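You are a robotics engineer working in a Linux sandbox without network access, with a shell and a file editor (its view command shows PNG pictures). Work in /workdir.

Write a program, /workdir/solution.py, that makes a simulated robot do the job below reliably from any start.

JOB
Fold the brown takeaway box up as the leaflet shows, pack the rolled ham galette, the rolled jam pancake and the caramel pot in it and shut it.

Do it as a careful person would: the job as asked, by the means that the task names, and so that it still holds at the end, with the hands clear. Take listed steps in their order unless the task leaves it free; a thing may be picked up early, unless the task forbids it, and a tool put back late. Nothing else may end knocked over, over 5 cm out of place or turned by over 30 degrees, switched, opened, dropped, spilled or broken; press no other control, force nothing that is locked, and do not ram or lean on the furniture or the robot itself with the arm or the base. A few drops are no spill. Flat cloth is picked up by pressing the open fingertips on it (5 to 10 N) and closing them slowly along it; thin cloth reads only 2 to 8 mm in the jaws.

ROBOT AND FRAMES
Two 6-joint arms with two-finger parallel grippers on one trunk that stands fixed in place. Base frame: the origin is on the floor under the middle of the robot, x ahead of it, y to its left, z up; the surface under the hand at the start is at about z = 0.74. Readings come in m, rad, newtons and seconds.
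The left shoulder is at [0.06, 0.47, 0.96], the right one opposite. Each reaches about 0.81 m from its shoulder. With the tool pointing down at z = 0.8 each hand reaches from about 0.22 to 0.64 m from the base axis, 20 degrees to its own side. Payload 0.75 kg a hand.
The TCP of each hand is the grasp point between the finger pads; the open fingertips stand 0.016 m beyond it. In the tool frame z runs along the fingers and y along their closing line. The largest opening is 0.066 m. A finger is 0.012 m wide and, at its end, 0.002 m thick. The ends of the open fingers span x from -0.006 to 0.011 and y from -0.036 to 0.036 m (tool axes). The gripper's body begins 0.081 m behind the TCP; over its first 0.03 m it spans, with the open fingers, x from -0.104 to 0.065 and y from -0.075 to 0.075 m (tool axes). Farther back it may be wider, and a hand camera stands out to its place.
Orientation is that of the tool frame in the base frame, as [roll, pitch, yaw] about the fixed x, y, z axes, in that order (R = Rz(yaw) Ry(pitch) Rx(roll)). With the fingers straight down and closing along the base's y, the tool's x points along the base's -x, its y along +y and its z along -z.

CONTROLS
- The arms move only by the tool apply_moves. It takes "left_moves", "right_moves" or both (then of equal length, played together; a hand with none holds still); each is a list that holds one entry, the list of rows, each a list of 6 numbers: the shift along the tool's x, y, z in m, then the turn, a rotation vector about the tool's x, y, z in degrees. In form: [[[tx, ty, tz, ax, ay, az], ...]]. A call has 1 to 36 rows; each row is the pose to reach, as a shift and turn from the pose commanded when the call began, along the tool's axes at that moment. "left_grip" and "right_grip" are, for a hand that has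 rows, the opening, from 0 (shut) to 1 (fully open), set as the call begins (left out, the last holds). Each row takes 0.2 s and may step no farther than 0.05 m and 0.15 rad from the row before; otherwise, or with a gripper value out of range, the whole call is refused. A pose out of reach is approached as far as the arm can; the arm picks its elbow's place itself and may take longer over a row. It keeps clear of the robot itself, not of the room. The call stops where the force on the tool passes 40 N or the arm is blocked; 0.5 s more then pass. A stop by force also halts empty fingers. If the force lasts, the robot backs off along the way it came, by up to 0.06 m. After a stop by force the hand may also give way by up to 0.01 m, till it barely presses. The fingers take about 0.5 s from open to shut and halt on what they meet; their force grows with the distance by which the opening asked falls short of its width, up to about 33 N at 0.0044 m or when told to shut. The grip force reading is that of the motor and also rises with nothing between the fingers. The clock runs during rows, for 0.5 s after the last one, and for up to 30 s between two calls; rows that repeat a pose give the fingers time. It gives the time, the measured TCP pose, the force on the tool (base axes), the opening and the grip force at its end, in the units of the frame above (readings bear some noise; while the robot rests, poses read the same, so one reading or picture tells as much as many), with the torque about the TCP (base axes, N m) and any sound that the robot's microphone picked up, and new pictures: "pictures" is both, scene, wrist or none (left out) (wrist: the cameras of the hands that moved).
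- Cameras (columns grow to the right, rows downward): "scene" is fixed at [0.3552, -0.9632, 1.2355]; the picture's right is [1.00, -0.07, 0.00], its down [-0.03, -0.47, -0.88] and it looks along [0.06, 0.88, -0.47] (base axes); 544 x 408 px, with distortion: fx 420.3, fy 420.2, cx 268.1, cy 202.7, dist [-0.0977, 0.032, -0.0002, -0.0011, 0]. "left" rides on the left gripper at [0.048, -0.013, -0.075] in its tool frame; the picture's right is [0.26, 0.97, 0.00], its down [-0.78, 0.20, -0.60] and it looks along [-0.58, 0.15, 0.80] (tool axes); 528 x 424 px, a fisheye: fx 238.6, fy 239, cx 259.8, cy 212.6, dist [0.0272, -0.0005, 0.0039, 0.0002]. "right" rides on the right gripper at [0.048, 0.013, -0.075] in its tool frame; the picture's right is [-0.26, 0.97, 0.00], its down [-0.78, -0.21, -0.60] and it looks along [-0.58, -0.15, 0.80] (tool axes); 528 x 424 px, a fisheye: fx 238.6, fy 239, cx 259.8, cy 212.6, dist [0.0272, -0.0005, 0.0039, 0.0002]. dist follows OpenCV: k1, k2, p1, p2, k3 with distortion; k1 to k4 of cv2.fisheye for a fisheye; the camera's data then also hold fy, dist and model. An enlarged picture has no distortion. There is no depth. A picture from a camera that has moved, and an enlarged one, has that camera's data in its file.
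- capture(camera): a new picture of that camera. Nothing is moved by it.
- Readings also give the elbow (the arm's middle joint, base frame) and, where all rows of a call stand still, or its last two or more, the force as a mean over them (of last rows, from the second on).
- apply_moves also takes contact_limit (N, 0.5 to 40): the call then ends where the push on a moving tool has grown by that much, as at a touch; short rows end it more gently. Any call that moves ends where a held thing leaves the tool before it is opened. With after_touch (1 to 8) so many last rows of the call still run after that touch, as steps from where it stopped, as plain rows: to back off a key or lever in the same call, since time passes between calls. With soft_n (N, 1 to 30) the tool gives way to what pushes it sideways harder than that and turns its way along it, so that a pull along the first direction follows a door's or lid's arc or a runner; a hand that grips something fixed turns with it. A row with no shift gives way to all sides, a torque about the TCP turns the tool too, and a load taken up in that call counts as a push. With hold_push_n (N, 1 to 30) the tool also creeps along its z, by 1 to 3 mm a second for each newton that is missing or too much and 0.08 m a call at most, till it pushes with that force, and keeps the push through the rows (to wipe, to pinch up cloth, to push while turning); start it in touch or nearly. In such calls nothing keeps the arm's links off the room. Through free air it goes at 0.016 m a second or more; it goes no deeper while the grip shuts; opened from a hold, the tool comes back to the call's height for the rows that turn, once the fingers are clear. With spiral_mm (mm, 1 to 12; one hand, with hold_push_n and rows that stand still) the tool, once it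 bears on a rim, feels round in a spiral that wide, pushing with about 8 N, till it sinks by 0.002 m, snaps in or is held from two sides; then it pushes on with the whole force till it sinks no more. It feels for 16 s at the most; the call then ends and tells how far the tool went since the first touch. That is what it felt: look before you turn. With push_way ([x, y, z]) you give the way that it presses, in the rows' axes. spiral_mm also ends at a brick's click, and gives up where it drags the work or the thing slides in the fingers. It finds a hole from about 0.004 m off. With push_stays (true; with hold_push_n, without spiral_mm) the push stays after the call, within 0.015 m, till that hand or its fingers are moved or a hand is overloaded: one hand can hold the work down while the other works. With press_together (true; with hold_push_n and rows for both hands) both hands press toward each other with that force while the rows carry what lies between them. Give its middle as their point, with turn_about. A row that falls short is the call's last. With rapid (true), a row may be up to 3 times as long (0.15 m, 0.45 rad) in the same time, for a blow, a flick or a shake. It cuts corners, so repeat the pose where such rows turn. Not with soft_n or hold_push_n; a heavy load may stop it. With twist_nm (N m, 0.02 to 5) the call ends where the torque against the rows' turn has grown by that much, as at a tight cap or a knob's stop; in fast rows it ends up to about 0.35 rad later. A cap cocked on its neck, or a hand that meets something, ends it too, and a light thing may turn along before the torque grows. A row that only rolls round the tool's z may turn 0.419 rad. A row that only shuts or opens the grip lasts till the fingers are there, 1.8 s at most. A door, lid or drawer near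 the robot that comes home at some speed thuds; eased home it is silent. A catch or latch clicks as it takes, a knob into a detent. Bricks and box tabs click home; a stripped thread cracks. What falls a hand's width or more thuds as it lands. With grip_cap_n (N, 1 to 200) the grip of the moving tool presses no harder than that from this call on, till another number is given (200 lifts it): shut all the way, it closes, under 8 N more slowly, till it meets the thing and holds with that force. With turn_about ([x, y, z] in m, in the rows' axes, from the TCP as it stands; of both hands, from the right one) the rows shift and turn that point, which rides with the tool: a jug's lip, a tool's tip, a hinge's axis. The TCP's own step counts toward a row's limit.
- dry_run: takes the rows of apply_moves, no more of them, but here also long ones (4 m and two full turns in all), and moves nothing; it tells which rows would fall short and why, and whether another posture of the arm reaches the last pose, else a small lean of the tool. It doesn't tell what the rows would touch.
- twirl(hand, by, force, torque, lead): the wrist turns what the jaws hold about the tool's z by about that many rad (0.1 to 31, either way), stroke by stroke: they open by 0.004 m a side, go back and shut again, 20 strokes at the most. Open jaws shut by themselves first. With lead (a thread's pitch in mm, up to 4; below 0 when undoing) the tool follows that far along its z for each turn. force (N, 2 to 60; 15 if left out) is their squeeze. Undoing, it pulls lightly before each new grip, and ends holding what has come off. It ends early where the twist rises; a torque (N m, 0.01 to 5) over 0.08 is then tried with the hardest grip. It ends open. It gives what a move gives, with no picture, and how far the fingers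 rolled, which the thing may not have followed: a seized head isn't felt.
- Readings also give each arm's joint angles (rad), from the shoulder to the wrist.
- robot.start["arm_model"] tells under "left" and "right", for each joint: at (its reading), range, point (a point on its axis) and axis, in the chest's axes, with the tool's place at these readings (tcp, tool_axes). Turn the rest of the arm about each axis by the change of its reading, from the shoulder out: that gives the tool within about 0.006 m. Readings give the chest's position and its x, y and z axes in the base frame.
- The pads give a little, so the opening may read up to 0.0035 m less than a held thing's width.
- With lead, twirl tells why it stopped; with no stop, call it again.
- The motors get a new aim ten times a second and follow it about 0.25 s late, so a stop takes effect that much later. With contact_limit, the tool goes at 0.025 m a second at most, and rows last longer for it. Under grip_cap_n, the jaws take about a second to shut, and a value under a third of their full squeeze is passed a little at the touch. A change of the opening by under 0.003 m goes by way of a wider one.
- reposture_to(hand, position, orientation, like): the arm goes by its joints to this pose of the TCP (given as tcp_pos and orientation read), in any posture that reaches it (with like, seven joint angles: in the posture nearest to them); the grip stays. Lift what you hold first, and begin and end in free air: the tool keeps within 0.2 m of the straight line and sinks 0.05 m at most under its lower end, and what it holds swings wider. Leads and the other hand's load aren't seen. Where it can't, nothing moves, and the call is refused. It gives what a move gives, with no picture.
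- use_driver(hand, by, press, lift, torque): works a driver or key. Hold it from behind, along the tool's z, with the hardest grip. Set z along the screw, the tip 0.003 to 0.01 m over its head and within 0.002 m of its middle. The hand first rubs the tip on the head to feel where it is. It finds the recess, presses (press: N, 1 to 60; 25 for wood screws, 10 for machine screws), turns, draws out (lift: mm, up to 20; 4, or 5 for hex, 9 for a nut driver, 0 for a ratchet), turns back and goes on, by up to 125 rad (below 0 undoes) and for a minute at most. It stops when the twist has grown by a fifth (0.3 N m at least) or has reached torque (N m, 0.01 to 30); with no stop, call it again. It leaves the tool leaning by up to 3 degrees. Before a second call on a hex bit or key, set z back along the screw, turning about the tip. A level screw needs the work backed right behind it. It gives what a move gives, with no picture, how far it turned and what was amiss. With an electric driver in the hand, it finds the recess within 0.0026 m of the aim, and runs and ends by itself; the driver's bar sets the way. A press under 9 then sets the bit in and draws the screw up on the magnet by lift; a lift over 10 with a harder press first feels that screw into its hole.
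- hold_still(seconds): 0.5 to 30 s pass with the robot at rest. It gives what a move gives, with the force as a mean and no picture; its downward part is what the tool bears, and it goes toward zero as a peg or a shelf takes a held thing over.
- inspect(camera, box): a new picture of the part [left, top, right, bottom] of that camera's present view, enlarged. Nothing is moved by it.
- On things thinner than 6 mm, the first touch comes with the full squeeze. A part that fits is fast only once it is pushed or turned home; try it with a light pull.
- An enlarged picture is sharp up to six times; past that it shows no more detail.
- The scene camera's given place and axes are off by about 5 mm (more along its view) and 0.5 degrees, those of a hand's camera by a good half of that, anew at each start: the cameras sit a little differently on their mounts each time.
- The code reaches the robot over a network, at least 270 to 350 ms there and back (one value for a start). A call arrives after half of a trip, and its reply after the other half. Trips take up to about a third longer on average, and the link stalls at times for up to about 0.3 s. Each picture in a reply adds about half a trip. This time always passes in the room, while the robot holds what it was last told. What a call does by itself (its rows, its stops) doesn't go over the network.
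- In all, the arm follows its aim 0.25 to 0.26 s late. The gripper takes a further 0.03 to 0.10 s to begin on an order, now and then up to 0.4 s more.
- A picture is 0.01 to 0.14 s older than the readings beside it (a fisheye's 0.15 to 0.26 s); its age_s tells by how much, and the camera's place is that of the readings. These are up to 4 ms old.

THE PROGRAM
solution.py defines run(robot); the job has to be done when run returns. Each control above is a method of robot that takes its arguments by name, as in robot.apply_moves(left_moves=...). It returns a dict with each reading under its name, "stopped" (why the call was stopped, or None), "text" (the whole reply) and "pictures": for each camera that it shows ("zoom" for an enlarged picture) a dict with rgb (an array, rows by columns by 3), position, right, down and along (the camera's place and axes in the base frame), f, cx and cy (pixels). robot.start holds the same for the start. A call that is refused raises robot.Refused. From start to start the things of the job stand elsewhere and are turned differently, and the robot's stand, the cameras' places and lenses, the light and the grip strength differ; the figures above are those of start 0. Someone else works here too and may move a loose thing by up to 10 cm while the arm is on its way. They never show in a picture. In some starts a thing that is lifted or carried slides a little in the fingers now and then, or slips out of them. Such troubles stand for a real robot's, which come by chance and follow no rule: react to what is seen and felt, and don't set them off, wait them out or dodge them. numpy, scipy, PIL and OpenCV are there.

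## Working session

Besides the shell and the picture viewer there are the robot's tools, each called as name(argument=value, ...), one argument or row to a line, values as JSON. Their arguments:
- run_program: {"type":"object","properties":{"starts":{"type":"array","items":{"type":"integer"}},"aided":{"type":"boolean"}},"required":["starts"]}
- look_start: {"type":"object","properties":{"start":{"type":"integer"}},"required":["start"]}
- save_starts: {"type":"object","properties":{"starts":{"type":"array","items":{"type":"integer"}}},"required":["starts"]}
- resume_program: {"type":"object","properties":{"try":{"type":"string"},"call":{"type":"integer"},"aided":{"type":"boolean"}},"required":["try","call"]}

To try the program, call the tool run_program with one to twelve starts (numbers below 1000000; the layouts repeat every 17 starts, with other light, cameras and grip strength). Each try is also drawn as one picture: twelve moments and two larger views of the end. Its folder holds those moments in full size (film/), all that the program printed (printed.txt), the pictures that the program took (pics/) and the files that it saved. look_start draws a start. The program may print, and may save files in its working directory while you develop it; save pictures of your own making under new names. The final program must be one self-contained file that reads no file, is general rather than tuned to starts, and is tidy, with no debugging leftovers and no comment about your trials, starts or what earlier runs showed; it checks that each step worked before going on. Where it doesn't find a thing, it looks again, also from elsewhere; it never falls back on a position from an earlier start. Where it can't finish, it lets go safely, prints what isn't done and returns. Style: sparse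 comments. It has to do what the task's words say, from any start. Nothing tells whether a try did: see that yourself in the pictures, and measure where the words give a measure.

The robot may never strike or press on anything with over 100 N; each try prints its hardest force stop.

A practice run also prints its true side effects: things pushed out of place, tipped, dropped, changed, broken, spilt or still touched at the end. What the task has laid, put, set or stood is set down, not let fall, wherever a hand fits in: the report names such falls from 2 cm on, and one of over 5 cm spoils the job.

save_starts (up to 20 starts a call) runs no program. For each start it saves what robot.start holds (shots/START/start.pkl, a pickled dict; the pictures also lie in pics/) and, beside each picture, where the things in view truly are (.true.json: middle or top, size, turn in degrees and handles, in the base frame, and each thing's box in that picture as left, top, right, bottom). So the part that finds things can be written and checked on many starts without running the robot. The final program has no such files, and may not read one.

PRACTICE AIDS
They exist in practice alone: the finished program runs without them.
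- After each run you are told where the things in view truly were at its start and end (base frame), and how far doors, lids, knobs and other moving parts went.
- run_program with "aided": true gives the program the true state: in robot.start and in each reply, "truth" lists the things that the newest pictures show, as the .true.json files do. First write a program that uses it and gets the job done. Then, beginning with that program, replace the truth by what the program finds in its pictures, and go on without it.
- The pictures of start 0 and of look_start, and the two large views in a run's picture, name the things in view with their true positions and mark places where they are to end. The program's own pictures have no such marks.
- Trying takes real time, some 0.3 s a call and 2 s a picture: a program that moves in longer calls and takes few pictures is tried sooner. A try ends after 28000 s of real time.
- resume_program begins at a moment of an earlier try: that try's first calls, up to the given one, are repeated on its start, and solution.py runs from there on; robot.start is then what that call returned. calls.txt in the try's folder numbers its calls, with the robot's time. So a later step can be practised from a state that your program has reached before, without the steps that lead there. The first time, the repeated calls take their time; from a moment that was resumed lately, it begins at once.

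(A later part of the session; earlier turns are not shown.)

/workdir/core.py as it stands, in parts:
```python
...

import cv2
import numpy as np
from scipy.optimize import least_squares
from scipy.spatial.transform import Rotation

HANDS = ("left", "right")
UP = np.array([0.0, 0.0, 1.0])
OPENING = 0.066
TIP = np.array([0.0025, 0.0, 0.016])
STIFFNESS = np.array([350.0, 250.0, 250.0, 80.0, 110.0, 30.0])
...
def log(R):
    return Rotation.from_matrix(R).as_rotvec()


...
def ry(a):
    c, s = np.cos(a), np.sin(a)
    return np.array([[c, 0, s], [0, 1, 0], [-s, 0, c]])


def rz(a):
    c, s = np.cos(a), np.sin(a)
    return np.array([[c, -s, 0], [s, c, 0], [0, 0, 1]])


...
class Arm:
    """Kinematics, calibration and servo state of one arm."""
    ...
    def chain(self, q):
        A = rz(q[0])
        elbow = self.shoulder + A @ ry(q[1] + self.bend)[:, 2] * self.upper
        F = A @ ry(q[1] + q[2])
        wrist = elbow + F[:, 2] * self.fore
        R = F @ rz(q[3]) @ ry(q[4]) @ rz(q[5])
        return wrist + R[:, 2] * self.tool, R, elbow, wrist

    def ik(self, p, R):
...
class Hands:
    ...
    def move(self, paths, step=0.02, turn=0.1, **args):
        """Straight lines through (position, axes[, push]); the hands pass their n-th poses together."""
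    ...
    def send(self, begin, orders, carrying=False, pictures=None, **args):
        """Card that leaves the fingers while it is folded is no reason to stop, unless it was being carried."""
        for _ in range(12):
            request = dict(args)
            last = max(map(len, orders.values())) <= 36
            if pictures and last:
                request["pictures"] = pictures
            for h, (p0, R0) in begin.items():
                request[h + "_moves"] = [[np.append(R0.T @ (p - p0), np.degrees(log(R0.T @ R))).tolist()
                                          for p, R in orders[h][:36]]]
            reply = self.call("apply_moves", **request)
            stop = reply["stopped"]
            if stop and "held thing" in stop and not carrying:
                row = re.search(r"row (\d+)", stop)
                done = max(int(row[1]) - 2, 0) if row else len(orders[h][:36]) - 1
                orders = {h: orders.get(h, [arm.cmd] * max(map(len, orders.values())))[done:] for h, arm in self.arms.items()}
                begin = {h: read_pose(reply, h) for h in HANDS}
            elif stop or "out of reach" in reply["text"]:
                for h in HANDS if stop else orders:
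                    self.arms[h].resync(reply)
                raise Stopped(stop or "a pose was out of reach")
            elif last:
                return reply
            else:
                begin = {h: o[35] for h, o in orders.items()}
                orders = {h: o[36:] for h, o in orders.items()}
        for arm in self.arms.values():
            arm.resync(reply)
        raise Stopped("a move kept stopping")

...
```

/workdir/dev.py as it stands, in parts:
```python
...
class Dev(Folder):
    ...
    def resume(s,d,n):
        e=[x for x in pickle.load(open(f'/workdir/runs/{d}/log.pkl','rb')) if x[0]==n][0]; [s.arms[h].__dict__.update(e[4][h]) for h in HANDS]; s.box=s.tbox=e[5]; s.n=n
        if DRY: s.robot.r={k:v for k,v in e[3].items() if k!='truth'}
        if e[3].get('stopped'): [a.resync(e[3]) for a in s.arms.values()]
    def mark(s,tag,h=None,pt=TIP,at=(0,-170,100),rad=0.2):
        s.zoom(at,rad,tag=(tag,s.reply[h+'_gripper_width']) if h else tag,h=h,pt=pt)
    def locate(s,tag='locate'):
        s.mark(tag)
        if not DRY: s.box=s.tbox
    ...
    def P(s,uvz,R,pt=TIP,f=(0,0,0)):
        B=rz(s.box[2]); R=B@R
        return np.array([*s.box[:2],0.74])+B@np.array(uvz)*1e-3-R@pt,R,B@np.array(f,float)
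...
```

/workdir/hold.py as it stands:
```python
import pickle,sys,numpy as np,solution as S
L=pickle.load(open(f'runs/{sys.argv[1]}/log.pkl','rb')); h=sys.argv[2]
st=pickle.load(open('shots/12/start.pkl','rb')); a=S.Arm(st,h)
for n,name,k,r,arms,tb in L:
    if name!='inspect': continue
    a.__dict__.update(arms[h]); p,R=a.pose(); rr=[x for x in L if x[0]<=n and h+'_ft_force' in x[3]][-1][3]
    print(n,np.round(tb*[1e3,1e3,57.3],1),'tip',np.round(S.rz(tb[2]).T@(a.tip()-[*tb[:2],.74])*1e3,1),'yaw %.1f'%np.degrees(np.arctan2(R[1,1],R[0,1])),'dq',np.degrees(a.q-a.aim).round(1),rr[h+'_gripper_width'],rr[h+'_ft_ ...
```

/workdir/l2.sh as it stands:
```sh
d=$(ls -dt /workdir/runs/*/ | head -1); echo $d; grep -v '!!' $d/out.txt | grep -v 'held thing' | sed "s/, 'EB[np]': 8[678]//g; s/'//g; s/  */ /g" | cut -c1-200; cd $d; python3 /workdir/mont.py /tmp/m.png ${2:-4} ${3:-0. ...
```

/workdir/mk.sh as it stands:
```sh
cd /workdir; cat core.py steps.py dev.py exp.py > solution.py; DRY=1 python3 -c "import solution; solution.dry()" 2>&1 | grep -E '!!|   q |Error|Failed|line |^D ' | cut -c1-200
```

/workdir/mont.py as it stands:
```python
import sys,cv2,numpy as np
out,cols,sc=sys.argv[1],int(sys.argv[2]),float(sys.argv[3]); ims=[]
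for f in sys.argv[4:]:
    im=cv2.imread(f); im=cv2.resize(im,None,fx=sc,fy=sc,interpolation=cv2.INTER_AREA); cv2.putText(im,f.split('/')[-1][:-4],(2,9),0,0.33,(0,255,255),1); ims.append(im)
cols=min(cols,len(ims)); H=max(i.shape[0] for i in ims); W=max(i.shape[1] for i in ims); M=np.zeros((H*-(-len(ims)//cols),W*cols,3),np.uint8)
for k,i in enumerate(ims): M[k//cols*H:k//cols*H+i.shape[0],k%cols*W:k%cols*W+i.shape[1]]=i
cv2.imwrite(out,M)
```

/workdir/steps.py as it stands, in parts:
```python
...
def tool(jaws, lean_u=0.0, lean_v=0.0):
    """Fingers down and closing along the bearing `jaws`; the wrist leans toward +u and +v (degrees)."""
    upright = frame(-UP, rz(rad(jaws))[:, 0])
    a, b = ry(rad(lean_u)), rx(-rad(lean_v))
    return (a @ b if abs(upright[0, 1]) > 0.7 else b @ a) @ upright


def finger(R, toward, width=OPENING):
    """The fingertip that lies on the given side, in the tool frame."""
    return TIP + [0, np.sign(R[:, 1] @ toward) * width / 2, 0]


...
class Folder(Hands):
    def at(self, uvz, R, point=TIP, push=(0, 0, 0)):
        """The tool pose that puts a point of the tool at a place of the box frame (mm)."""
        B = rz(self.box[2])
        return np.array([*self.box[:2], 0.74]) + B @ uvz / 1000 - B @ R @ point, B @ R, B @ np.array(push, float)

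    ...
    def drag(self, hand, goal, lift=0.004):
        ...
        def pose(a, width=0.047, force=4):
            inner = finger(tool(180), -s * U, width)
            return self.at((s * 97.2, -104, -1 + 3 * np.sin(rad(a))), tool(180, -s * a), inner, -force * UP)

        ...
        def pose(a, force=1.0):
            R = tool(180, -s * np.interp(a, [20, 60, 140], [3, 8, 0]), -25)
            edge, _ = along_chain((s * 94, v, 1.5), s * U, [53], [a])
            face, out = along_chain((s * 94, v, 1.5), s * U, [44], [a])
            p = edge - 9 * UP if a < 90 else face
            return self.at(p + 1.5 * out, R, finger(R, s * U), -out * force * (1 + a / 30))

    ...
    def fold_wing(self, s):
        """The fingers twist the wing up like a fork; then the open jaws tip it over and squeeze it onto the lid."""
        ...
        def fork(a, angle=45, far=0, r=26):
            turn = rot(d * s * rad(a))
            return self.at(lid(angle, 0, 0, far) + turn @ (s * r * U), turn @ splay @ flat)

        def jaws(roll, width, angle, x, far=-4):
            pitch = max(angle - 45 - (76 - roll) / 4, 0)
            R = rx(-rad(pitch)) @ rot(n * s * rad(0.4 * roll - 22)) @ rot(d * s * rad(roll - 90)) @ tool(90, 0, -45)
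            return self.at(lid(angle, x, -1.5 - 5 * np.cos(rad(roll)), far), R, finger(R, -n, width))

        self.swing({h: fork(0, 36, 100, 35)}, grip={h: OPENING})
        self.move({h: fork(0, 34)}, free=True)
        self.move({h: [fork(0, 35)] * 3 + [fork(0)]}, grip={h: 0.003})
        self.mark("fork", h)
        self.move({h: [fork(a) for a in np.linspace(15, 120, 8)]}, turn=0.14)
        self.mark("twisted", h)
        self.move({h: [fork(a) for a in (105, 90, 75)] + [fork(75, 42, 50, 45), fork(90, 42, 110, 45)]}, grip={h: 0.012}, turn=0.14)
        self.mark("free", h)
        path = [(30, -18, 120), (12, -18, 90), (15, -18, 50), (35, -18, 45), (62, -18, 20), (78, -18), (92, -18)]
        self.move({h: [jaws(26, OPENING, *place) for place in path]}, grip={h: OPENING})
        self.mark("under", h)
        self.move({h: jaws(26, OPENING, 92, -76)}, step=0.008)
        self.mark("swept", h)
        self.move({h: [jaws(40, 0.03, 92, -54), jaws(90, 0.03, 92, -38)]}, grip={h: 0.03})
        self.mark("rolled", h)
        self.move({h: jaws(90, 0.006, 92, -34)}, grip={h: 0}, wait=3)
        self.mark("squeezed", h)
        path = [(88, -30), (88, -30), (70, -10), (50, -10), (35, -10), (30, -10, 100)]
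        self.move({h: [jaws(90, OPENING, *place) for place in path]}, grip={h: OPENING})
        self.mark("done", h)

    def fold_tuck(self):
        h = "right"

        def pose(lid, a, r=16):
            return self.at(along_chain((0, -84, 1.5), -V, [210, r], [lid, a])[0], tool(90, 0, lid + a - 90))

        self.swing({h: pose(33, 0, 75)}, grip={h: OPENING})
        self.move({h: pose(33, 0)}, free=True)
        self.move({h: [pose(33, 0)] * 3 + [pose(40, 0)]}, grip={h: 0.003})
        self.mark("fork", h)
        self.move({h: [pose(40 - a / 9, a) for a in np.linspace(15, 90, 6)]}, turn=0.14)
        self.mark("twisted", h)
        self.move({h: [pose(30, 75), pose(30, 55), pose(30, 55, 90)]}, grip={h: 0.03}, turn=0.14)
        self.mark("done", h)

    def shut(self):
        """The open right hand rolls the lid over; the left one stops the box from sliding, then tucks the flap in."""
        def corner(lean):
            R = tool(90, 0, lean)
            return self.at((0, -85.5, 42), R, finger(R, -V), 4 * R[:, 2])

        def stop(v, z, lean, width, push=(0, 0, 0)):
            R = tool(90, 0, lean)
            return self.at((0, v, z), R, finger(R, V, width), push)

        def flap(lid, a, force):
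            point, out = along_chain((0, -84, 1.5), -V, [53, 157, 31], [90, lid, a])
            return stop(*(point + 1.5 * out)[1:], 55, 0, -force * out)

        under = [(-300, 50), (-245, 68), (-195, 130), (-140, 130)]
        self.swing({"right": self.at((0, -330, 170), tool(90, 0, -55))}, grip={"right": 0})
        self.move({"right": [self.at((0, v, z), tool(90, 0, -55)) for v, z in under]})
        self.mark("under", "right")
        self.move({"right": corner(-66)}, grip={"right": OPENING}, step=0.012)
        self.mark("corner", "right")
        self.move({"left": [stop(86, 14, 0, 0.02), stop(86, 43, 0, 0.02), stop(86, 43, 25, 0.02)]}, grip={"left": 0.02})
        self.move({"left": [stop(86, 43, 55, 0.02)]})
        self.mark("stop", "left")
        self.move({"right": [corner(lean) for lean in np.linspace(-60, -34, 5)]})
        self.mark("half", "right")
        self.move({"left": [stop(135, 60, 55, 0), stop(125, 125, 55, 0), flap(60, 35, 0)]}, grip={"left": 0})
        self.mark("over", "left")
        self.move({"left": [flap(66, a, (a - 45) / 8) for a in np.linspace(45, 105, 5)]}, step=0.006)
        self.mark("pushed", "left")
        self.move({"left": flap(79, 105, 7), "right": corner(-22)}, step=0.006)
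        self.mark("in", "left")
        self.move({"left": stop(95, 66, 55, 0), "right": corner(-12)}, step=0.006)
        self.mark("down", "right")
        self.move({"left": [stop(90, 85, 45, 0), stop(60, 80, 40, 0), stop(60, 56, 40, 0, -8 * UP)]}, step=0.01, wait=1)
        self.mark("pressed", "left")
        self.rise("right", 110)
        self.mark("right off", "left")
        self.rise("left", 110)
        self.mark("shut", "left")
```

View /tmp/m.png

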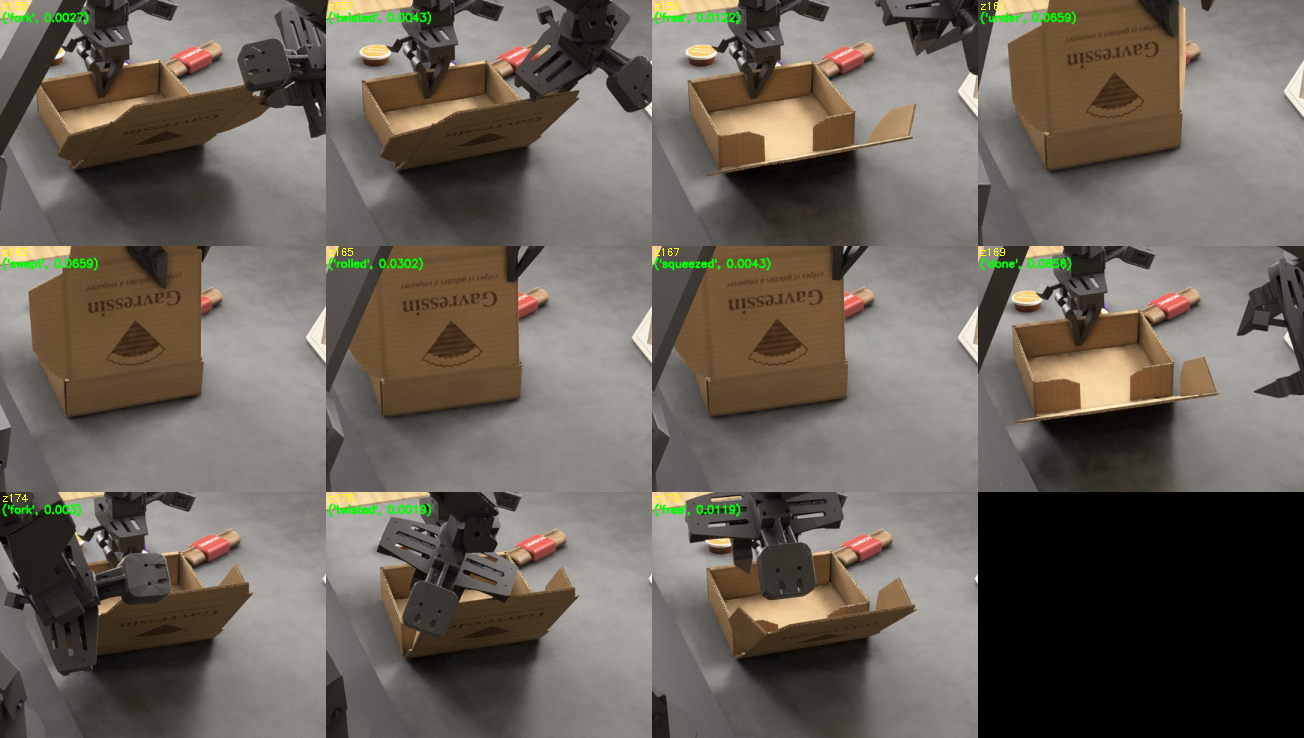

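```bash
cd /workdir && python3 hold.py 048_start12 right; python3 hold.py 048_start12 left | sed -n '3,7p'; python3 - <<'E'
import pickle,numpy as np,solution as S
L=pickle.load(open('runs/048_start12/log.pkl','rb')); r=L[-1][3]; print(r['text'][:900])
E
python3 mont.py /tmp/m.png 2 1 $(ls runs/048*/film/*.png | tail -2)
```

```text
155 [366. -28.   0.] tip [ 114.4 -208.3  124.2] yaw -90.8 dq [-0.2 -0.1  0.  -0.2 -0.   0.4] 0.0027 [0.14, 0.2, 0.1]
157 [364.1 -29.5  -1. ] tip [  83.  -193.   139.1] yaw 20.2 dq [-0.6 -0.1  0.2 -0.7 -0.4  1.7] 0.0043 [-0.17, 0.27, 0.05]
159 [363.1 -30.   -1.9] tip [ 100.  -262.   220.8] yaw -1.0 dq [-0.4  0.   0.1 -0.7 -0.1  0.7] 0.0122 [0.07, -0.17, -0.14]
161 [363.6 -30.2  -1.6] tip [107.7 -71.9 177.7] yaw 23.2 dq [-0.5  0.1  0.1 -0.9  0.2  0.9] 0.0659 [0.12, -0.04, 0.02]
163 [361.8 -31.   -2.4] tip [ 67.8 -79.7 180.2] yaw 21.2 dq [-2.1  0.2 -0.5 -1.6 -0.1  1.6] 0.0659 [-0.08, 0.23, -0.09]
165 [355.  -31.6  -6.3] tip [ 81.3 -62.4 170.3] yaw 86.8 dq [-1.3  0.2 -0.8 -1.1  0.2  1.4] 0.0302 [0.23, -0.08, -0.08]
167 [355.2 -31.8  -6.1] tip [ 81.7 -70.4 171.8] yaw 86.2 dq [-0.8  0.4 -1.1 -0.9  0.4  2.7] 0.0043 [-0.13, 0.2, -0.36]
169 [355.6 -31.6  -5.8] tip [ 116.7 -288.3  159.2] yaw 88.8 dq [-0.5 -0.3  0.5 -0.4 -0.3  0.5] 0.0656 [0.0, -0.16, -0.19]
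174 [356.1 -31.4  -5.2] tip [-114.3 -207.6  121.7] yaw 83.8 dq [-1.3  0.7  0.  -0.6  0.8 -0.2] 0.003 [0.21, 0.0, 0.01]
176 [355.7 -32.2  -5.6] tip [ -77.9 -193.2  136. ] yaw -27.5 dq [-0.6  0.6  0.1 -0.2  0.6 -1.1] 0.0019 [0.01, -0.11, 0.06]
178 [358.7 -32.5  -3.4] tip [-104.3 -260.6  217.8] yaw -5.3 dq [-0.4  0.8  0.1 -0.3  0.5 -0.5] 0.0119 [-0.03, -0.2, -0.05]
159 [363.1 -30.   -1.9] tip [ 0.2 80.5 12.8] yaw 89.0 dq [-0.2 -0.   0.2  0.5 -0.7  0.7] 0.0084 [0.08, 0.04, -0.15]
161 [363.6 -30.2  -1.6] tip [ 0.1 80.7 12.8] yaw 89.0 dq [-0.2 -0.   0.2  0.6 -0.6  0.7] 0.0084 [0.02, -0.07, -0.17]
163 [361.8 -31.   -2.4] tip [ 0.2 80.8 13. ] yaw 88.5 dq [-0.3 -0.   0.2  0.6 -0.7  1.1] 0.0084 [0.18, 0.12, -0.29]
165 [355.  -31.6  -6.3] tip [ 0.2 80.6 12.7] yaw 87.2 dq [-0.5  0.   0.2  0.7 -0.8  2.1] 0.0086 [0.08, -0.12, -0.42]
167 [355.2 -31.8  -6.1] tip [ 0.2 80.8 12.6] yaw 87.2 dq [-0.5  0.   0.2  0.7 -0.8  2.1] 0.0086 [0.0, -0.16, -0.4]
time: 360.3
left_tcp_pos: [0.3667, 0.0572, 0.773]
left_orientation: [-3.109, -0.087, -3.079]
left_ft_force: [-6.3, 7.2, 0.8]
left_ft_torque: [-0.23, -0.14, 0.02]
left_gripper_width: 0.0084
left_finger_force: 30.6
left_joint angles: [0.897, 0.815, 0.0, 1.283, 0.105, 1.07, 0.909]
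left_elbow: [0.2221, 0.2681, 1.1221]
right_tcp_pos: [0.216, -0.3628, 0.8438]
right_orientation: [2.578, 0.635, -2.136]
right_ft_force: [-0.6, 0.1, -7.3]
right_ft_torque: [-0.16, -0.13, -0.13]
right_gripper_width: 0.0659
right_finger_force: 0.0
right_joint angles: [-0.176, 0.061, 0.0, 2.677, 0.883, 1.038, -2.087]
right_elbow: [0.1362, -0.484, 1.2559]
right joints allow a turn about the tool's z of: [1.92, -0.873]
chest position: [-0.0, -0.0001, 0.9599]
chest axes: [[1.0, 0.0, 0.0], [0.0, 1.0, 0.0], [0.0, 0.0, 1.0]]
stops so far: 1
stopped in row 34 (right hand): the arm was blocked (arm near the robot's body); the 
```

View /tmp/m.png

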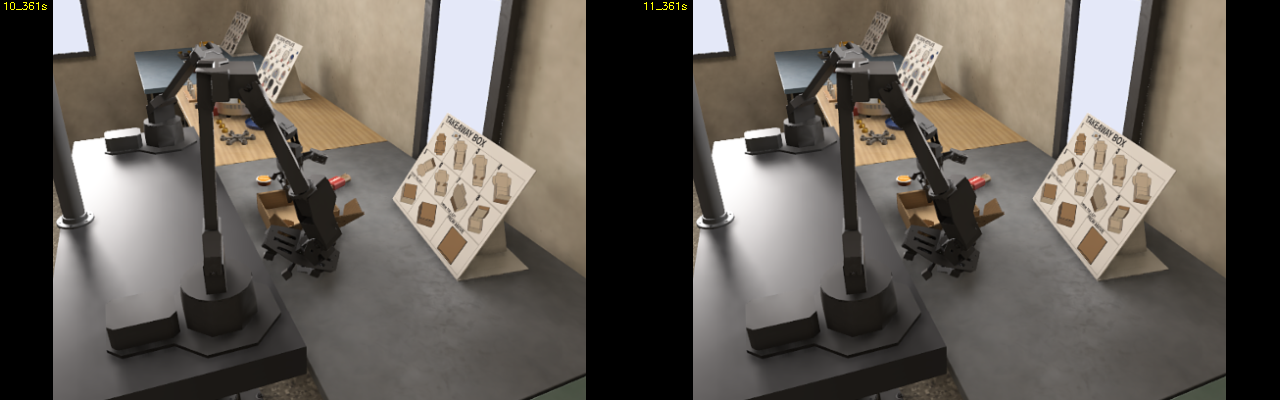

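```bash
cd /workdir && cat > stiff.py <<'E'
import pickle,sys,glob,numpy as np,solution as S
st=pickle.load(open('shots/12/start.pkl','rb'))
def tau(a,q,r,h):
    p,R,el,wr=a.chain(q); side=S.rz(q[0])[:,1]; F=S.rz(q[0])@S.ry(q[1]+q[2])
    ax=np.array([S.UP,side,side,F[:,2],F@S.rz(q[3])[:,1],R[:,2]]); lv=p-np.array([a.shoulder,a.shoulder,el,wr,wr,wr])
    return np.cross(ax,lv)@r[h+'_ft_force']+ax@r[h+'_ft_torque']
D={h:[] for h in S.HANDS}
for f in sorted(glob.glob('runs/0[34]*/log.pkl')):
    L=pickle.load(open(f,'rb')); prev=None
    for n,name,k,r,arms,tb in L:
        if name!='apply_moves': continue
        if r['stopped']: prev=None; continue
        cur={}
        for h in S.HANDS:
            a=S.Arm(st,h); a.__dict__.update(arms[h]); cur[h]=np.r_[a.q-a.ik(*a.cmd),tau(a,a.q,r,h),a.q]
            if prev and h+'_moves' in k: D[h].append(np.r_[cur[h]-prev[h],cur[h]])
        prev=cur
import matplotlib; matplotlib.use('Agg'); import matplotlib.pyplot as P
fig,ax=P.subplots(2,6,figsize=(15,5))
for i,h in enumerate(D):
    d=np.array(D[h]); print(h,len(d))
    for j in range(6):
        k=(d[:,j]@d[:,6+j])/(d[:,j]@d[:,j]); print(j,'k %.1f'%k,'res %.2f Nm'%np.std(d[:,6+j]-k*d[:,j]),'= %.1f mrad'%(np.std(d[:,6+j]-k*d[:,j])/k*1e3)); ax[i,j].plot(d[:,j]*1e3,d[:,6+j],'.',ms=3)
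P.tight_layout(); P.savefig('/tmp/m.png',dpi=80)
E
python3 stiff.py
```

```text
Traceback (most recent call last):
  File "/workdir/stiff.py", line 18, in <module>
    import matplotlib; matplotlib.use('Agg'); import matplotlib.pyplot as P
    ^^^^^^^^^^^^^^^^^
ModuleNotFoundError: No module named 'matplotlib'
```

```bash
cd /workdir && python3 - <<'E'
s=open('stiff.py').read()
i=s.index('import matplotlib')
s=s[:i]+'''import cv2
im=np.full((440,1320,3),255,np.uint8)
for i,h in enumerate(D):
    d=np.array(D[h]); print(h,len(d))
    for j in range(6):
        x,y=d[:,j],d[:,6+j]; k=(x@y)/(x@x); print(j,'k %.1f'%k,'res %.2f Nm'%np.std(y-k*x),'= %.1f mrad'%(np.std(y-k*x)/k*1e3),'range %.0f'%(abs(x).max()*1e3))
        for a,b in zip(x/abs(x).max(),y/abs(y).max()): cv2.circle(im,(int(220*j+110+100*a),int(220*i+110-100*b)),1,(0,0,0),-1)
cv2.imwrite('/tmp/m.png',im)
'''
open('stiff.py','w').write(s)
E
python3 stiff.py
```

```text
left 158
0 k 4.7 res 1.11 Nm = 236.9 mrad range 44
1 k 163.8 res 2.59 Nm = 15.8 mrad range 86
2 k 268.1 res 1.91 Nm = 7.1 mrad range 38
3 k -1.4 res 0.46 Nm = -321.1 mrad range 39
4 k -62.9 res 2.44 Nm = -38.8 mrad range 26
5 k -0.8 res 0.10 Nm = -131.0 mrad range 39
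right 212
0 k 0.6 res 0.95 Nm = 1672.1 mrad range 583
1 k 13.0 res 3.66 Nm = 281.0 mrad range 858
2 k 152.6 res 2.99 Nm = 19.6 mrad range 108
3 k -0.0 res 0.48 Nm = -26730.8 mrad range 2089
4 k -7.5 res 2.36 Nm = -316.0 mrad range 247
5 k 0.0 res 0.10 Nm = 4327.5 mrad range 1795
```

View /tmp/m.png

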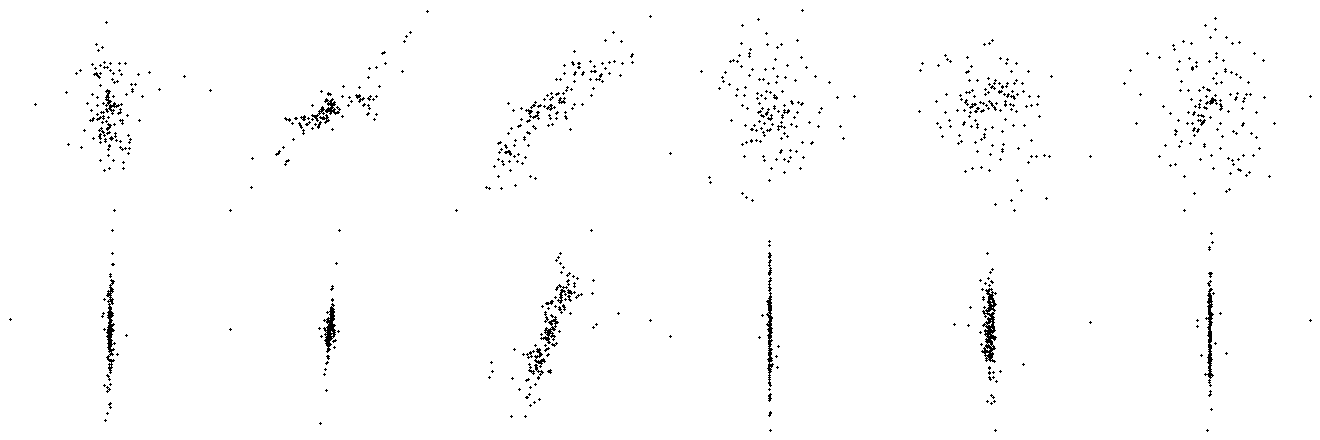

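```bash
cd /workdir && python3 - <<'E'
s=open('stiff.py').read()
s=s.replace("return np.cross(ax,lv)@r[h+'_ft_force']+ax@r[h+'_ft_torque']","return np.r_[np.cross(ax,lv)@r[h+'_ft_force'],ax@r[h+'_ft_torque']]")
s=s.replace("        if r['stopped']: prev=None; continue","        if r['stopped'] or any(len(k.get(h+'_moves',[[]])[0])==36 for h in S.HANDS): prev=None; continue")
i=s.index('import cv2')
s=s[:i]+'''import cv2
im=np.full((440,1320,3),255,np.uint8)
d=np.array(D['left']+D['right'])
for j in range(6):
    x=d[:,j]; A=d[:,[6+j,12+j]]; c=np.linalg.lstsq(A,x,rcond=None)[0]; print(j,'k',(1/c).round(1),'res %.1f of %.1f mrad'%(np.std(x-A@c)*1e3,np.std(x)*1e3),'range',abs(x).max().round(3),abs(A).max(0).round(1))
    for i in(0,1):
        y=A[:,i]
        for a,b in zip(x/abs(x).max(),y/abs(y).max()): cv2.circle(im,(int(220*j+110+100*a),int(220*i+110-100*b)),1,(0,0,0),-1)
cv2.imwrite('/tmp/m.png',im)
'''
open('stiff.py','w').write(s)
E
python3 stiff.py
```

```text
0 k [1497.2 1219.9] res 32.1 of 32.1 mrad range 0.583 [3.7 0.5]
1 k [230.1  33.5] res 47.0 of 50.9 mrad range 0.858 [21.5  0.8]
2 k [306.7 162.1] res 11.3 of 17.4 mrad range 0.108 [12.6  0.8]
3 k [674.7  40.6] res 111.3 of 111.3 mrad range 2.089 [1.9 0.7]
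4 k [4692.4   82.6] res 16.1 of 16.6 mrad range 0.247 [9.1 0.9]
5 k [-2.5573e+18  6.4600e+01] res 97.8 of 97.8 mrad range 1.795 [0.  0.3]
```

View /tmp/m.png

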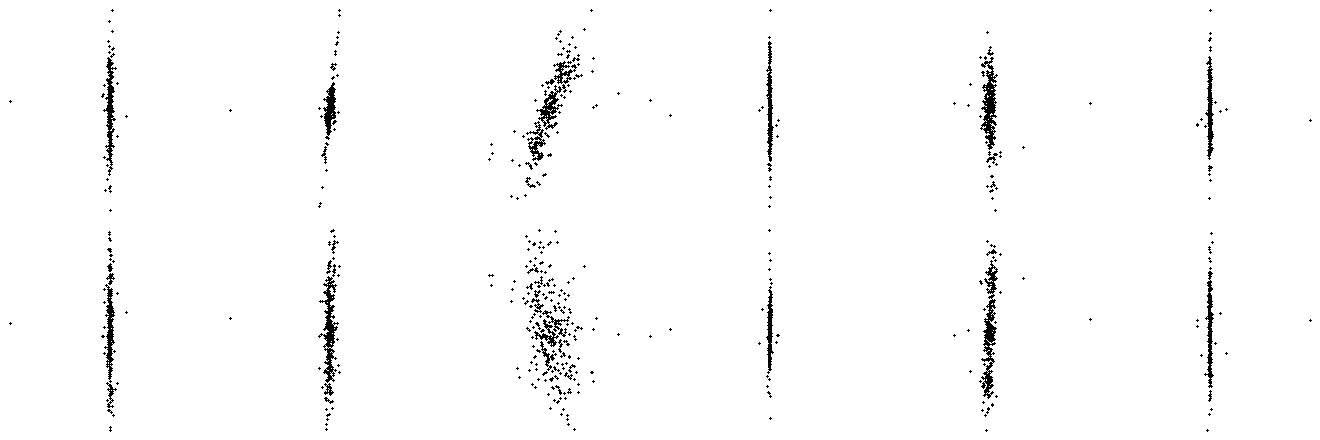

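```bash
cd /workdir && python3 - <<'E'
s=open('stiff.py').read()
i=s.index('import cv2')
s=s[:i]+'''
d=np.array(D['left']+D['right']); d=d[abs(d[:,:6]).max(1)<0.07]
for j in range(6):
    x=d[:,j]; A=d[:,[6+j,12+j]]; w=np.ones(len(x))
    for _ in range(9):
        c=np.linalg.lstsq(A*w[:,None],x*w,rcond=None)[0]; w=1/np.sqrt(1+((x-A@c)/0.004)**2)
    print(j,'k',(1/c).round(1),'res %.1f of %.1f mrad'%(np.median(abs(x-A@c))*1.48e3,np.median(abs(x))*1.48e3))
o=np.argsort(-abs(d[:,6]))[:24]; print(np.c_[d[o,0]*1e3,d[o,6]+d[o,12],d[o,3]*1e3,d[o,9]+d[o,15]].round(1).T)
'''
open('stiff.py','w').write(s)
E
python3 stiff.py
```

```text
0 k [1451.8  208.3] res 5.2 of 5.6 mrad
1 k [224.7  42.7] res 11.8 of 20.1 mrad
2 k [332.3 186. ] res 6.7 of 14.9 mrad
3 k [5311.9   45.8] res 7.4 of 7.8 mrad
4 k [4750.8  100.1] res 6.0 of 7.0 mrad
5 k [3.1034e+18 2.1410e+02] res 10.9 of 10.7 mrad
[[  2.1  13.3  -1.6   3.  -27.   16.1  -4.4   3.2   3.2 -16.3  -6.   -2.3  -2.3  -2.3  -3.2  17.7  -0.3  14.2  -0.    5.8  -4.8   2.4 -15.4  19.3]
 [ -3.7   3.4   3.2  -2.6  -3.    2.6  -2.5  -2.5  -2.5  -2.8   2.4  -2.2  -2.2  -2.2   2.3   2.2  -2.    2.2  -2.1  -2.2   2.2  -1.8  -2.1   1.6]
 [-12.4   7.9  -9.7  -4.2   2.5   1.    2.2  -8.3  -8.3   0.6  13.1   4.3   4.3   4.3  12.7  21.9  -4.6 -18.3   2.1  -3.9   2.5  -6.6  -2.4   4.4]
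 [  0.3  -0.9  -0.6   0.6  -0.1  -1.    0.7   0.5   0.5   0.4  -0.6   0.8   0.8   0.8   0.1   0.2   0.8  -0.6   0.6   0.4  -0.6   0.8   0.4  -1.4]]
```

```bash
cd /workdir && python3 - <<'E'
s=open('steps.py').read()
s=s.replace('''        self.move({h: [fork(0, 35)] * 3 + [fork(0)]}, grip={h: 0.003})
        self.mark("fork", h)
        self.move({h: [fork(a) for a in np.linspace(15, 120, 8)]}, turn=0.14)''','''        self.move({h: fork(0, 34)}, grip={h: 0}, wait=3)
        self.mark("fork", h)
        self.move({h: fork(0)})
        self.move({h: [fork(a) for a in np.linspace(0, 120, 9)]}, grip={h: 0.0035}, turn=0.14)''')
s=s.replace('''        self.move({h: jaws(26, OPENING, 92, -76)}, step=0.008)
        self.mark("swept", h)
        self.move({h: [jaws(40, 0.03, 92, -54), jaws(90, 0.03, 92, -38)]}, grip={h: 0.03})
        self.mark("rolled", h)
''','''        for roll, width, x in ((26, OPENING, -76), (50, 0.052, -58), (90, 0.04, -38)):
            self.move({h: jaws(roll, width, 92, x)}, grip={h: width}, step=0.008)
            self.mark("swept", h)
''')
s=s.replace('''        self.move({h: [pose(33, 0)] * 3 + [pose(40, 0)]}, grip={h: 0.003})
        self.mark("fork", h)
        self.move({h: [pose(40 - a / 9, a) for a in np.linspace(15, 90, 6)]}, turn=0.14)''','''        self.move({h: pose(33, 0)}, grip={h: 0}, wait=3)
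        self.mark("fork", h)
        self.move({h: [pose(40 - a / 9, a) for a in np.linspace(0, 90, 7)]}, turn=0.14)''')
open('steps.py','w').write(s)
E
cat > exp.py <<'E'
START=12
def hold(b,goal):
    b.drag('left',goal); b.move({'left':(*b.arms['left'].pose(b.arms['left'].aim),-13*UP)}); b.locate()
def go(b):
    b.resume('044_start12',149); h='right'
    p,R=b.arms[h].pose(b.arms[h].aim); b.move({h:(p-R[:,2]*0.07,R)})
    for s,g in((1,(0.365,-0.03,0)),(-1,(0.385,-0.03,0.1))):
        hold(b,g); b.fold_wing(s); b.locate()
    hold(b,(0.365,-0.03,0))
    b.fold_tuck(); b.locate()
    b.shut()
E
sh mk.sh
```

```text
(no output)
```

resume_program(
  try="044_start12",
  call=149,
  aided=true,
)

```text
start 12: the program ran to its end; ended at 445 s after 81 calls; force stops 1, the hardest at 40 N; side effects: crepe box lid is still touched; crepe box flap is still touched; picture: runs/049_start12/film.png
truly, at the start (base frame, m): brown takeaway box middle [0.4, -0.122, 0.741], turned 179.0 degrees; rolled ham galette middle [0.539, 0.119, 0.752], turned 26.0 degrees; brown takeaway box inside top [0.4, -0.124, 0.743], turned 179.0 degrees; rolled jam pancake middle [0.425, 0.163, 0.752], turned -98.0 degrees; caramel pot middle [0.336, 0.225, 0.749], turned 149.0 degrees; brown takeaway box inner wall middle [0.402, 0.048, 0.741], turned to -0.0 degrees (shut 90.0, open 0.0); brown takeaway box wall top middle [0.402, 0.019, 0.741], turned to -0.0 degrees (shut 90.0, open 0.0); brown takeaway box front wall middle [0.401, -0.011, 0.741], turned to -0.0 degrees (shut 90.0, open 0.0); brown takeaway box right front ear middle [0.281, -0.01, 0.741], turned to -0.0 degrees (shut 90.0, open 0.0); brown takeaway box right side middle [0.279, -0.12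, 0.741], turned to 0.0 degrees (shut 90.0, open 0.0); brown takeaway box left front ear middle [0.522, -0.014, 0.741], turned to -0.0 degrees (shut 90.0, open 0.0); brown takeaway box right back ear middle [0.278, -0.23, 0.741], turned to 0.0 degrees (shut 90.0, open 0.0); brown takeaway box back wall middle [0.398, -0.233, 0.741], turned to -0.0 degrees (shut 90.0, open 0.0); brown takeaway box right lid wing middle [0.287, -0.34, 0.741], turned to 0.0 degrees (shut 90.0, open 0.0); brown takeaway box left side middle [0.52, -0.124, 0.741], turned to 0.0 degrees (shut 90.0, open 0.0); brown takeaway box lid middle [0.397, -0.338, 0.741], turned to 0.0 degrees (shut 90.0, open 0.0)
truly, at the end (base frame, m): brown takeaway box middle [0.372, -0.033, 0.741], turned 180.0 degrees; rolled ham galette middle [0.539, 0.119, 0.752], turned 26.0 degrees; brown takeaway box inside top [0.372, -0.035, 0.743], turned 180.0 degrees; rolled jam pancake middle [0.425, 0.163, 0.752], turned -98.0 degrees; caramel pot middle [0.336, 0.225, 0.749], turned 149.0 degrees; brown takeaway box lid flap middle [0.373, 0.055, 0.803], turned to 51.9 degrees (shut 90.0, open 0.0); brown takeaway box wall top middle [0.373, 0.048, 0.794], turned to 90.7 degrees (shut 90.0, open 0.0); brown takeaway box back wall middle [0.372, -0.117, 0.768], turned to 90.0 degrees (shut 90.0, open 0.0); brown takeaway box front wall middle [0.373, 0.051, 0.768], turned to 89.5 degrees (shut 90.0, open 0.0); brown takeaway box inner wall middle [0.373, 0.044, 0.768], turned to 88.5 degrees (shut 90.0, open 0.0); brown takeaway box lid middle [0.372, -0.039, 0.806], turned to 81.4 degrees (shut 90.0, open 0.0); brown takeaway box left back ear middle [0.437, -0.114, 0.768], turned to 89.6 degrees (shut 90.0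, open 0.0); brown takeaway box right back ear middle [0.307, -0.114, 0.768], turned to 89.6 degrees (shut 90.0, open 0.0); brown takeaway box left lid wing middle [0.46, -0.033, 0.787], turned to 93.4 degrees (shut 90.0, open 0.0); brown takeaway box right lid wing middle [0.284, -0.032, 0.787], turned to 93.3 degrees (shut 90.0, open 0.0); brown takeaway box left side middle [0.466, -0.034, 0.768], turned to 89.3 degrees (shut 90.0, open 0.0)
truly, parts that move: brown takeaway box inner wall turns from 90 (shut) to 0 (open) degrees: -0 at the start, -0 to 89.8 on the way, 88.5 at the end; brown takeaway box wall top turns from 90 (shut) to 0 (open) degrees: -0 at the start, -0 to 91 on the way, 90.7 at the end; brown takeaway box front wall turns from 90 (shut) to 0 (open) degrees: -0 at the start, -0 to 90.5 on the way, 89.5 at the end; brown takeaway box right front ear turns from 90 (shut) to 0 (open) degrees: -0 at the start, -0 to 90.1 on the way, 89.6 at the end; brown takeaway box right side turns from 90 (shut) to 0 (open) degrees: 0 at the start, 0 to 89.3 on the way, 89.3 at the end; brown takeaway box left front ear turns from 90 (shut) to 0 (open) degrees: -0 at the start, -0 to 89.6 on the way, 89.6 at the end; brown takeaway box right back ear turns from 90 (shut) to 0 (open) degrees: 0 at the start, 0 to 90 on the way, 89.6 at the end; brown takeaway box back wall turns from 90 (shut) to 0 (open) degrees: -0 at the start, -0 to 90.5 on the way, 90 at the end
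```

```bash
cd /workdir && sh l2.sh 12
```

```text
/workdir/runs/049_start12/
#153 t293 locate {K: 1, L: 3} box [366. -32. 0.]
#157 t305 (fork, 0.0027) {Wp: -2, K: 1, L: 9} box [366. -32. 0.] [ 115.9 -225.3 99.2] [2.4, 0.3, 4.5]
#160 t311 (twisted, 0.0049) {Wp: 108, K: -3, L: 4} box [365. -33. -0.6] [ 83.3 -192.5 140.8] [12.8, 3.5, -3.0]
#162 t315 (free, 0.0119) {K: -2, Wp: 55} box [363.5 -33.2 -1.4] [ 99.1 -260.9 221.8] [12.7, 2.5, -0.5]
#164 t323 (under, 0.0659) {Wp: 55, L: 10, B: 85, EBp: 89} box [363.8 -33. -1.1] [105.2 -71.3 180.9] [-11.4, -9.9, -1.7]
#166 t326 (swept, 0.0659) {Wp: 88, L: 9, EBp: 89, B: 83} box [360. -34.2 -2.7] [ 68.5 -78.4 183.1] [15.3, 9.3, 0.7]
#168 t328 (swept, 0.0524) {Wp: 100, L: 14, B: 86, EBp: 89} box [357. -35. -4.2] [ 77. -64.7 179.2] [-6.3, -9.2, 0.8]
#170 t331 (swept, 0.0402) {Wp: 122, L: 11, EBp: 89, B: 84} box [356.4 -35. -4.3] [ 76.3 -58.6 172.7] [-12.6, -14.3, -3.0]
#172 t334 (squeezed, 0.0049) {Wp: 172, L: 9, EBp: 89, B: 86} box [357. -35. -4.2] [ 75.3 -71.5 174.3] [9.5, 9.0, -1.6]
#174 t339 (done, 0.0659) {Wp: 94} box [357.1 -35. -3.8] [ 107.7 -289.8 159.8] [0.4, 0.7, -7.5]
#175 t339 locate {Wp: 94} box [357.1 -35. -3.8]
#178 t344 locate {L: 2, Wp: 94} box [386.4 -29.9 6.6]
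#182 t351 (fork, 0.0027) {Wn: -2, L: 9} box [386.7 -29.9 6.7] [-114.4 -225.7 99.4] [-4.8, -1.1, 4.4]
#185 t358 (twisted, 0.0046) {Wn: 110, K: -4, L: 4} box [387. -30.9 6.8] [ -79.9 -189.4 138.5] [-9.6, -4.4, 1.3]
#187 t362 (free, 0.0124) {K: -2, Wn: 56} box [387.9 -30.8 7.4] [ -95.3 -261.6 220.9] [-0.1, 0.2, -6.5]
#190 t375 (under, 0.0659) {Wn: 56, L: 9, EBn: 89, B: 85} box [388. -30.8 7.4] [-103.3 -71.4 176.7] [-7.7, -9.4, -1.1]
#192 t378 (swept, 0.0659) {Wn: 92, L: 10, Wp: 94, EBn: 89} box [395.3 -28.9 10.4] [-65.6 -62.9 177.1] [-14.3, -11.1, -0.5]
#194 t380 (swept, 0.0527) {Wn: 104, L: 14, B: 90, EBn: 90} box [398. -27.8 11.7] [-73.9 -51.8 174.4] [3.7, 10.5, 4.1]
#196 t384 (swept, 0.0397) {Wn: 121, L: 17, EBn: 89, B: 83} box [398. -27.8 11.7] [-73.8 -50.3 169.7] [-8.8, -10.1, 2.5]
#198 t386 (squeezed, 0.0051) {Wn: 172, K: -1, L: 12, EBn: 89, B: 86} box [398. -27.8 11.7] [-72.6 -71.5 173.9] [6.2, 9.8, 2.6]
#200 t391 (done, 0.0659) {K: -1, Wn: 94, L: 5} box [397.9 -27.6 11.4] [-115.8 -289.4 159.1] [-0.7, 0.5, -7.3]
#201 t391 locate {K: -1, Wn: 94, L: 5} box [397.6 -27.6 11.3]
#204 t396 locate {K: -1, L: 5, Wn: 94} box [362. -29. -1.3]
#208 t402 (fork, 0.0019) {K: -4, L: 23, Wn: 94, Wp: 94} box [363.9 -27.7 -0.2] [ -7.1 -274.5 122.3] [-0.1, -0.9, 4.4]
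#210 t406 (twisted, 0.0019) {K: 84, L: 23, Wn: 94, Wp: 94} box [363.9 -27.7 -0.2] [ -6.6 -256.7 118.9] [-7.1, -6.0, 0.3]
#212 t409 (done, 0.03) {K: 42, L: 18} box [363.9 -27.7 -0.2] [ -6.7 -274.9 194.5] [-0.3, -0.3, -6.2]
#213 t409 locate {K: 42, L: 18} box [363.9 -27.7 -0.2]
#216 t421 (under, 0.0) {L: 29, K: 41, Wp: 94, Wn: 94, B: 48} box [363.8 -28. -0.5] [ 1. -140.9 129.1] [-6.5, -4.8, 3.4]
#218 t424 (corner, 0.0659) {B: 87, L: 32, EBp: 89, EBn: 89, Wp: 94, Wn: 94} box [363.8 -28.1 -0.4] [ 1.8 -73.3 73.8] [-7.0, -5.5, 6.4]
#221 t429 (stop, 0.0205) {B: 86, L: 31, EBp: 89, EBn: 89, Wp: 94, Wn: 94} box [363.3 -23.9 -0.2] [-0.6 79.1 49.3] [1.0, -0.5, 3.7]
#223 t433 (half, 0.0659) {B: 90, L: 61, K: 41, EBp: 90, EBn: 90, Wp: 94, Wn: 94} box [364. -23. 0.] [ 1.3 -64.8 62.2] [-7.3, -7.1, 4.4]
#225 t436 (over, 0.0) {K: 41, B: 90, L: 63, EBp: 90, EBn: 90, Wp: 94, Wn: 94} box [364. -25. 0.] [ -0.1 81.5 130.2] [-8.2, 4.1, 1.4]
#227 t440 (pushed, 0.0) {K: 86, B: 86, L: 73, EBp: 89, EBn: 89, Wp: 94, Wn: 94} box [368. -30. -0.7] [ 0.1 72.2 87.9] [-6.7, 10.0, 4.9]
#229 t443 (in, 0.0) {K: 86, B: 86, L: 78, EBp: 89, EBn: 89, Wp: 93, Wn: 93} box [371. -33. -0.7] [ 0.3 73.9 73.4] [-14.6, 21.6, 24.3]
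 >> stops so far: 1, the hardest at 40 N
 >> stopped in row 4 (right hand): the force on the tool passed its limit at 40 N (the readings are from after the stop); the commanded pose is now the measured one
EXC Stopped(stopped in row 4 (right hand): the force on the tool passed its limit at 40 N (the readings are from after the stop); the commanded pose is now the measured one) [go:b.shut(), shut:self.mo
```

View /tmp/m.png

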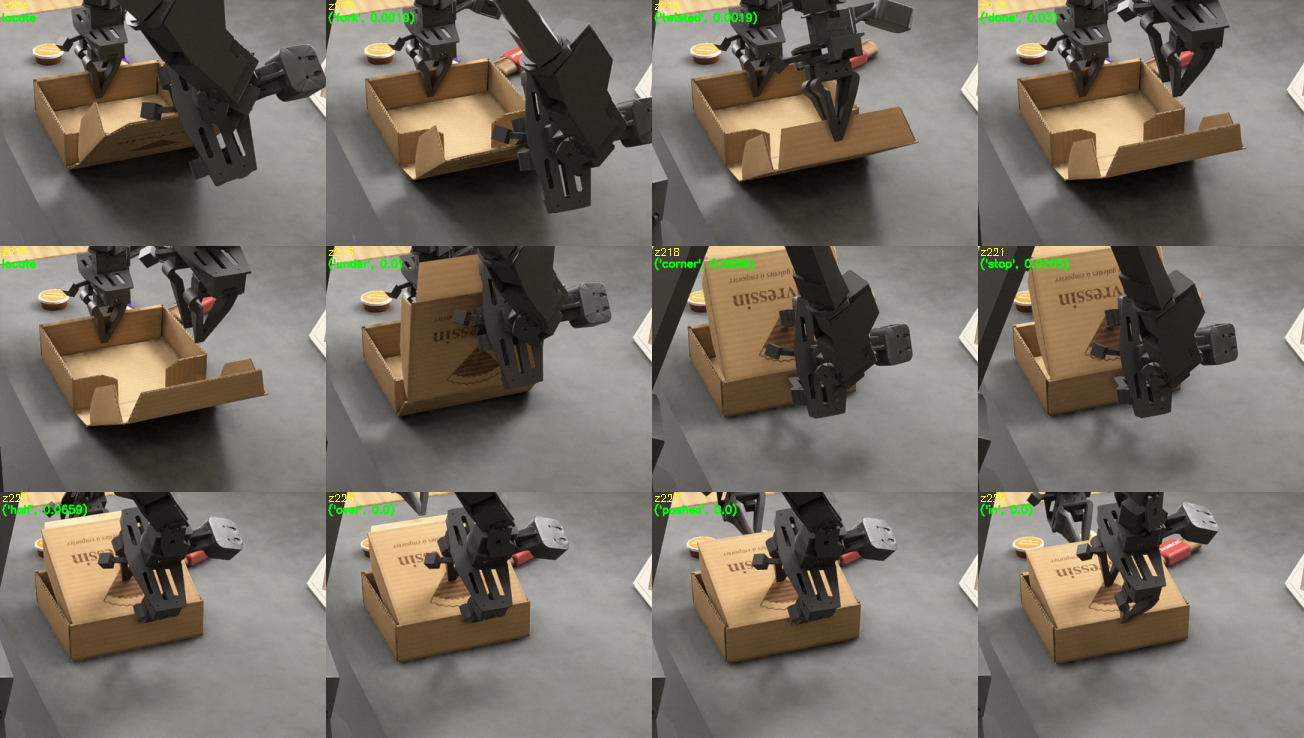

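```bash
cd /workdir && python3 - <<'E'
s=open('steps.py').read()
i=s.index("        def flap(lid"); j=s.index("        under = [")
s=s[:i]+'''        def flap(v, z, force=0):
            R = tool(90, 0, 60)
            return self.at((0, v, z), R, finger(R, UP, 0.035), -force * V)

'''+s[j:]
i=s.index('''        self.move({"left": [stop(135, 60'''); j=s.index('''        self.mark("down", "right")''')
s=s[:i]+'''        self.move({"left": [stop(135, 60, 55, 0.02), flap(122, 125)]})
        self.move({"left": [flap(122, 125), flap(88, 128)]}, grip={"left": 0.035})
        self.mark("over", "left", finger(tool(90), -V, 0.035))
        self.move({"left": [flap(88, 108), flap(84, 88, 3), flap(78, 78, 5)]}, step=0.006)
        self.mark("folded", "left", finger(tool(90), -V, 0.035))
        self.move({"left": flap(56, 78, 8)}, step=0.005)
        self.mark("pushed", "left", finger(tool(90), -V, 0.035))
        self.move({"left": flap(56, 61, 8), "right": corner(-23)}, step=0.005)
        self.mark("in", "left", finger(tool(90), -V, 0.035))
        self.move({"left": [flap(62, 62, 6), flap(100, 66)], "right": [corner(-19), corner(-14)]}, step=0.006)
'''+s[j:]
s=s.replace('''stop(60, 56, 40, 0, -8 * UP)]}, step=0.01''','''stop(60, 56, 40, 0, -8 * UP)]}, grip={"left": 0}, step=0.01''')
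open('steps.py','w').write(s)
E
cat > exp.py <<'E'
START=12
def go(b):
    b.resume('049_start12',213)
    b.shut()
E
sed -i 's/at=(0,-170,100),rad=0.2)/at=(0,0,60),rad=0.17)/' dev.py
sh mk.sh
```

```text
(no output)
```

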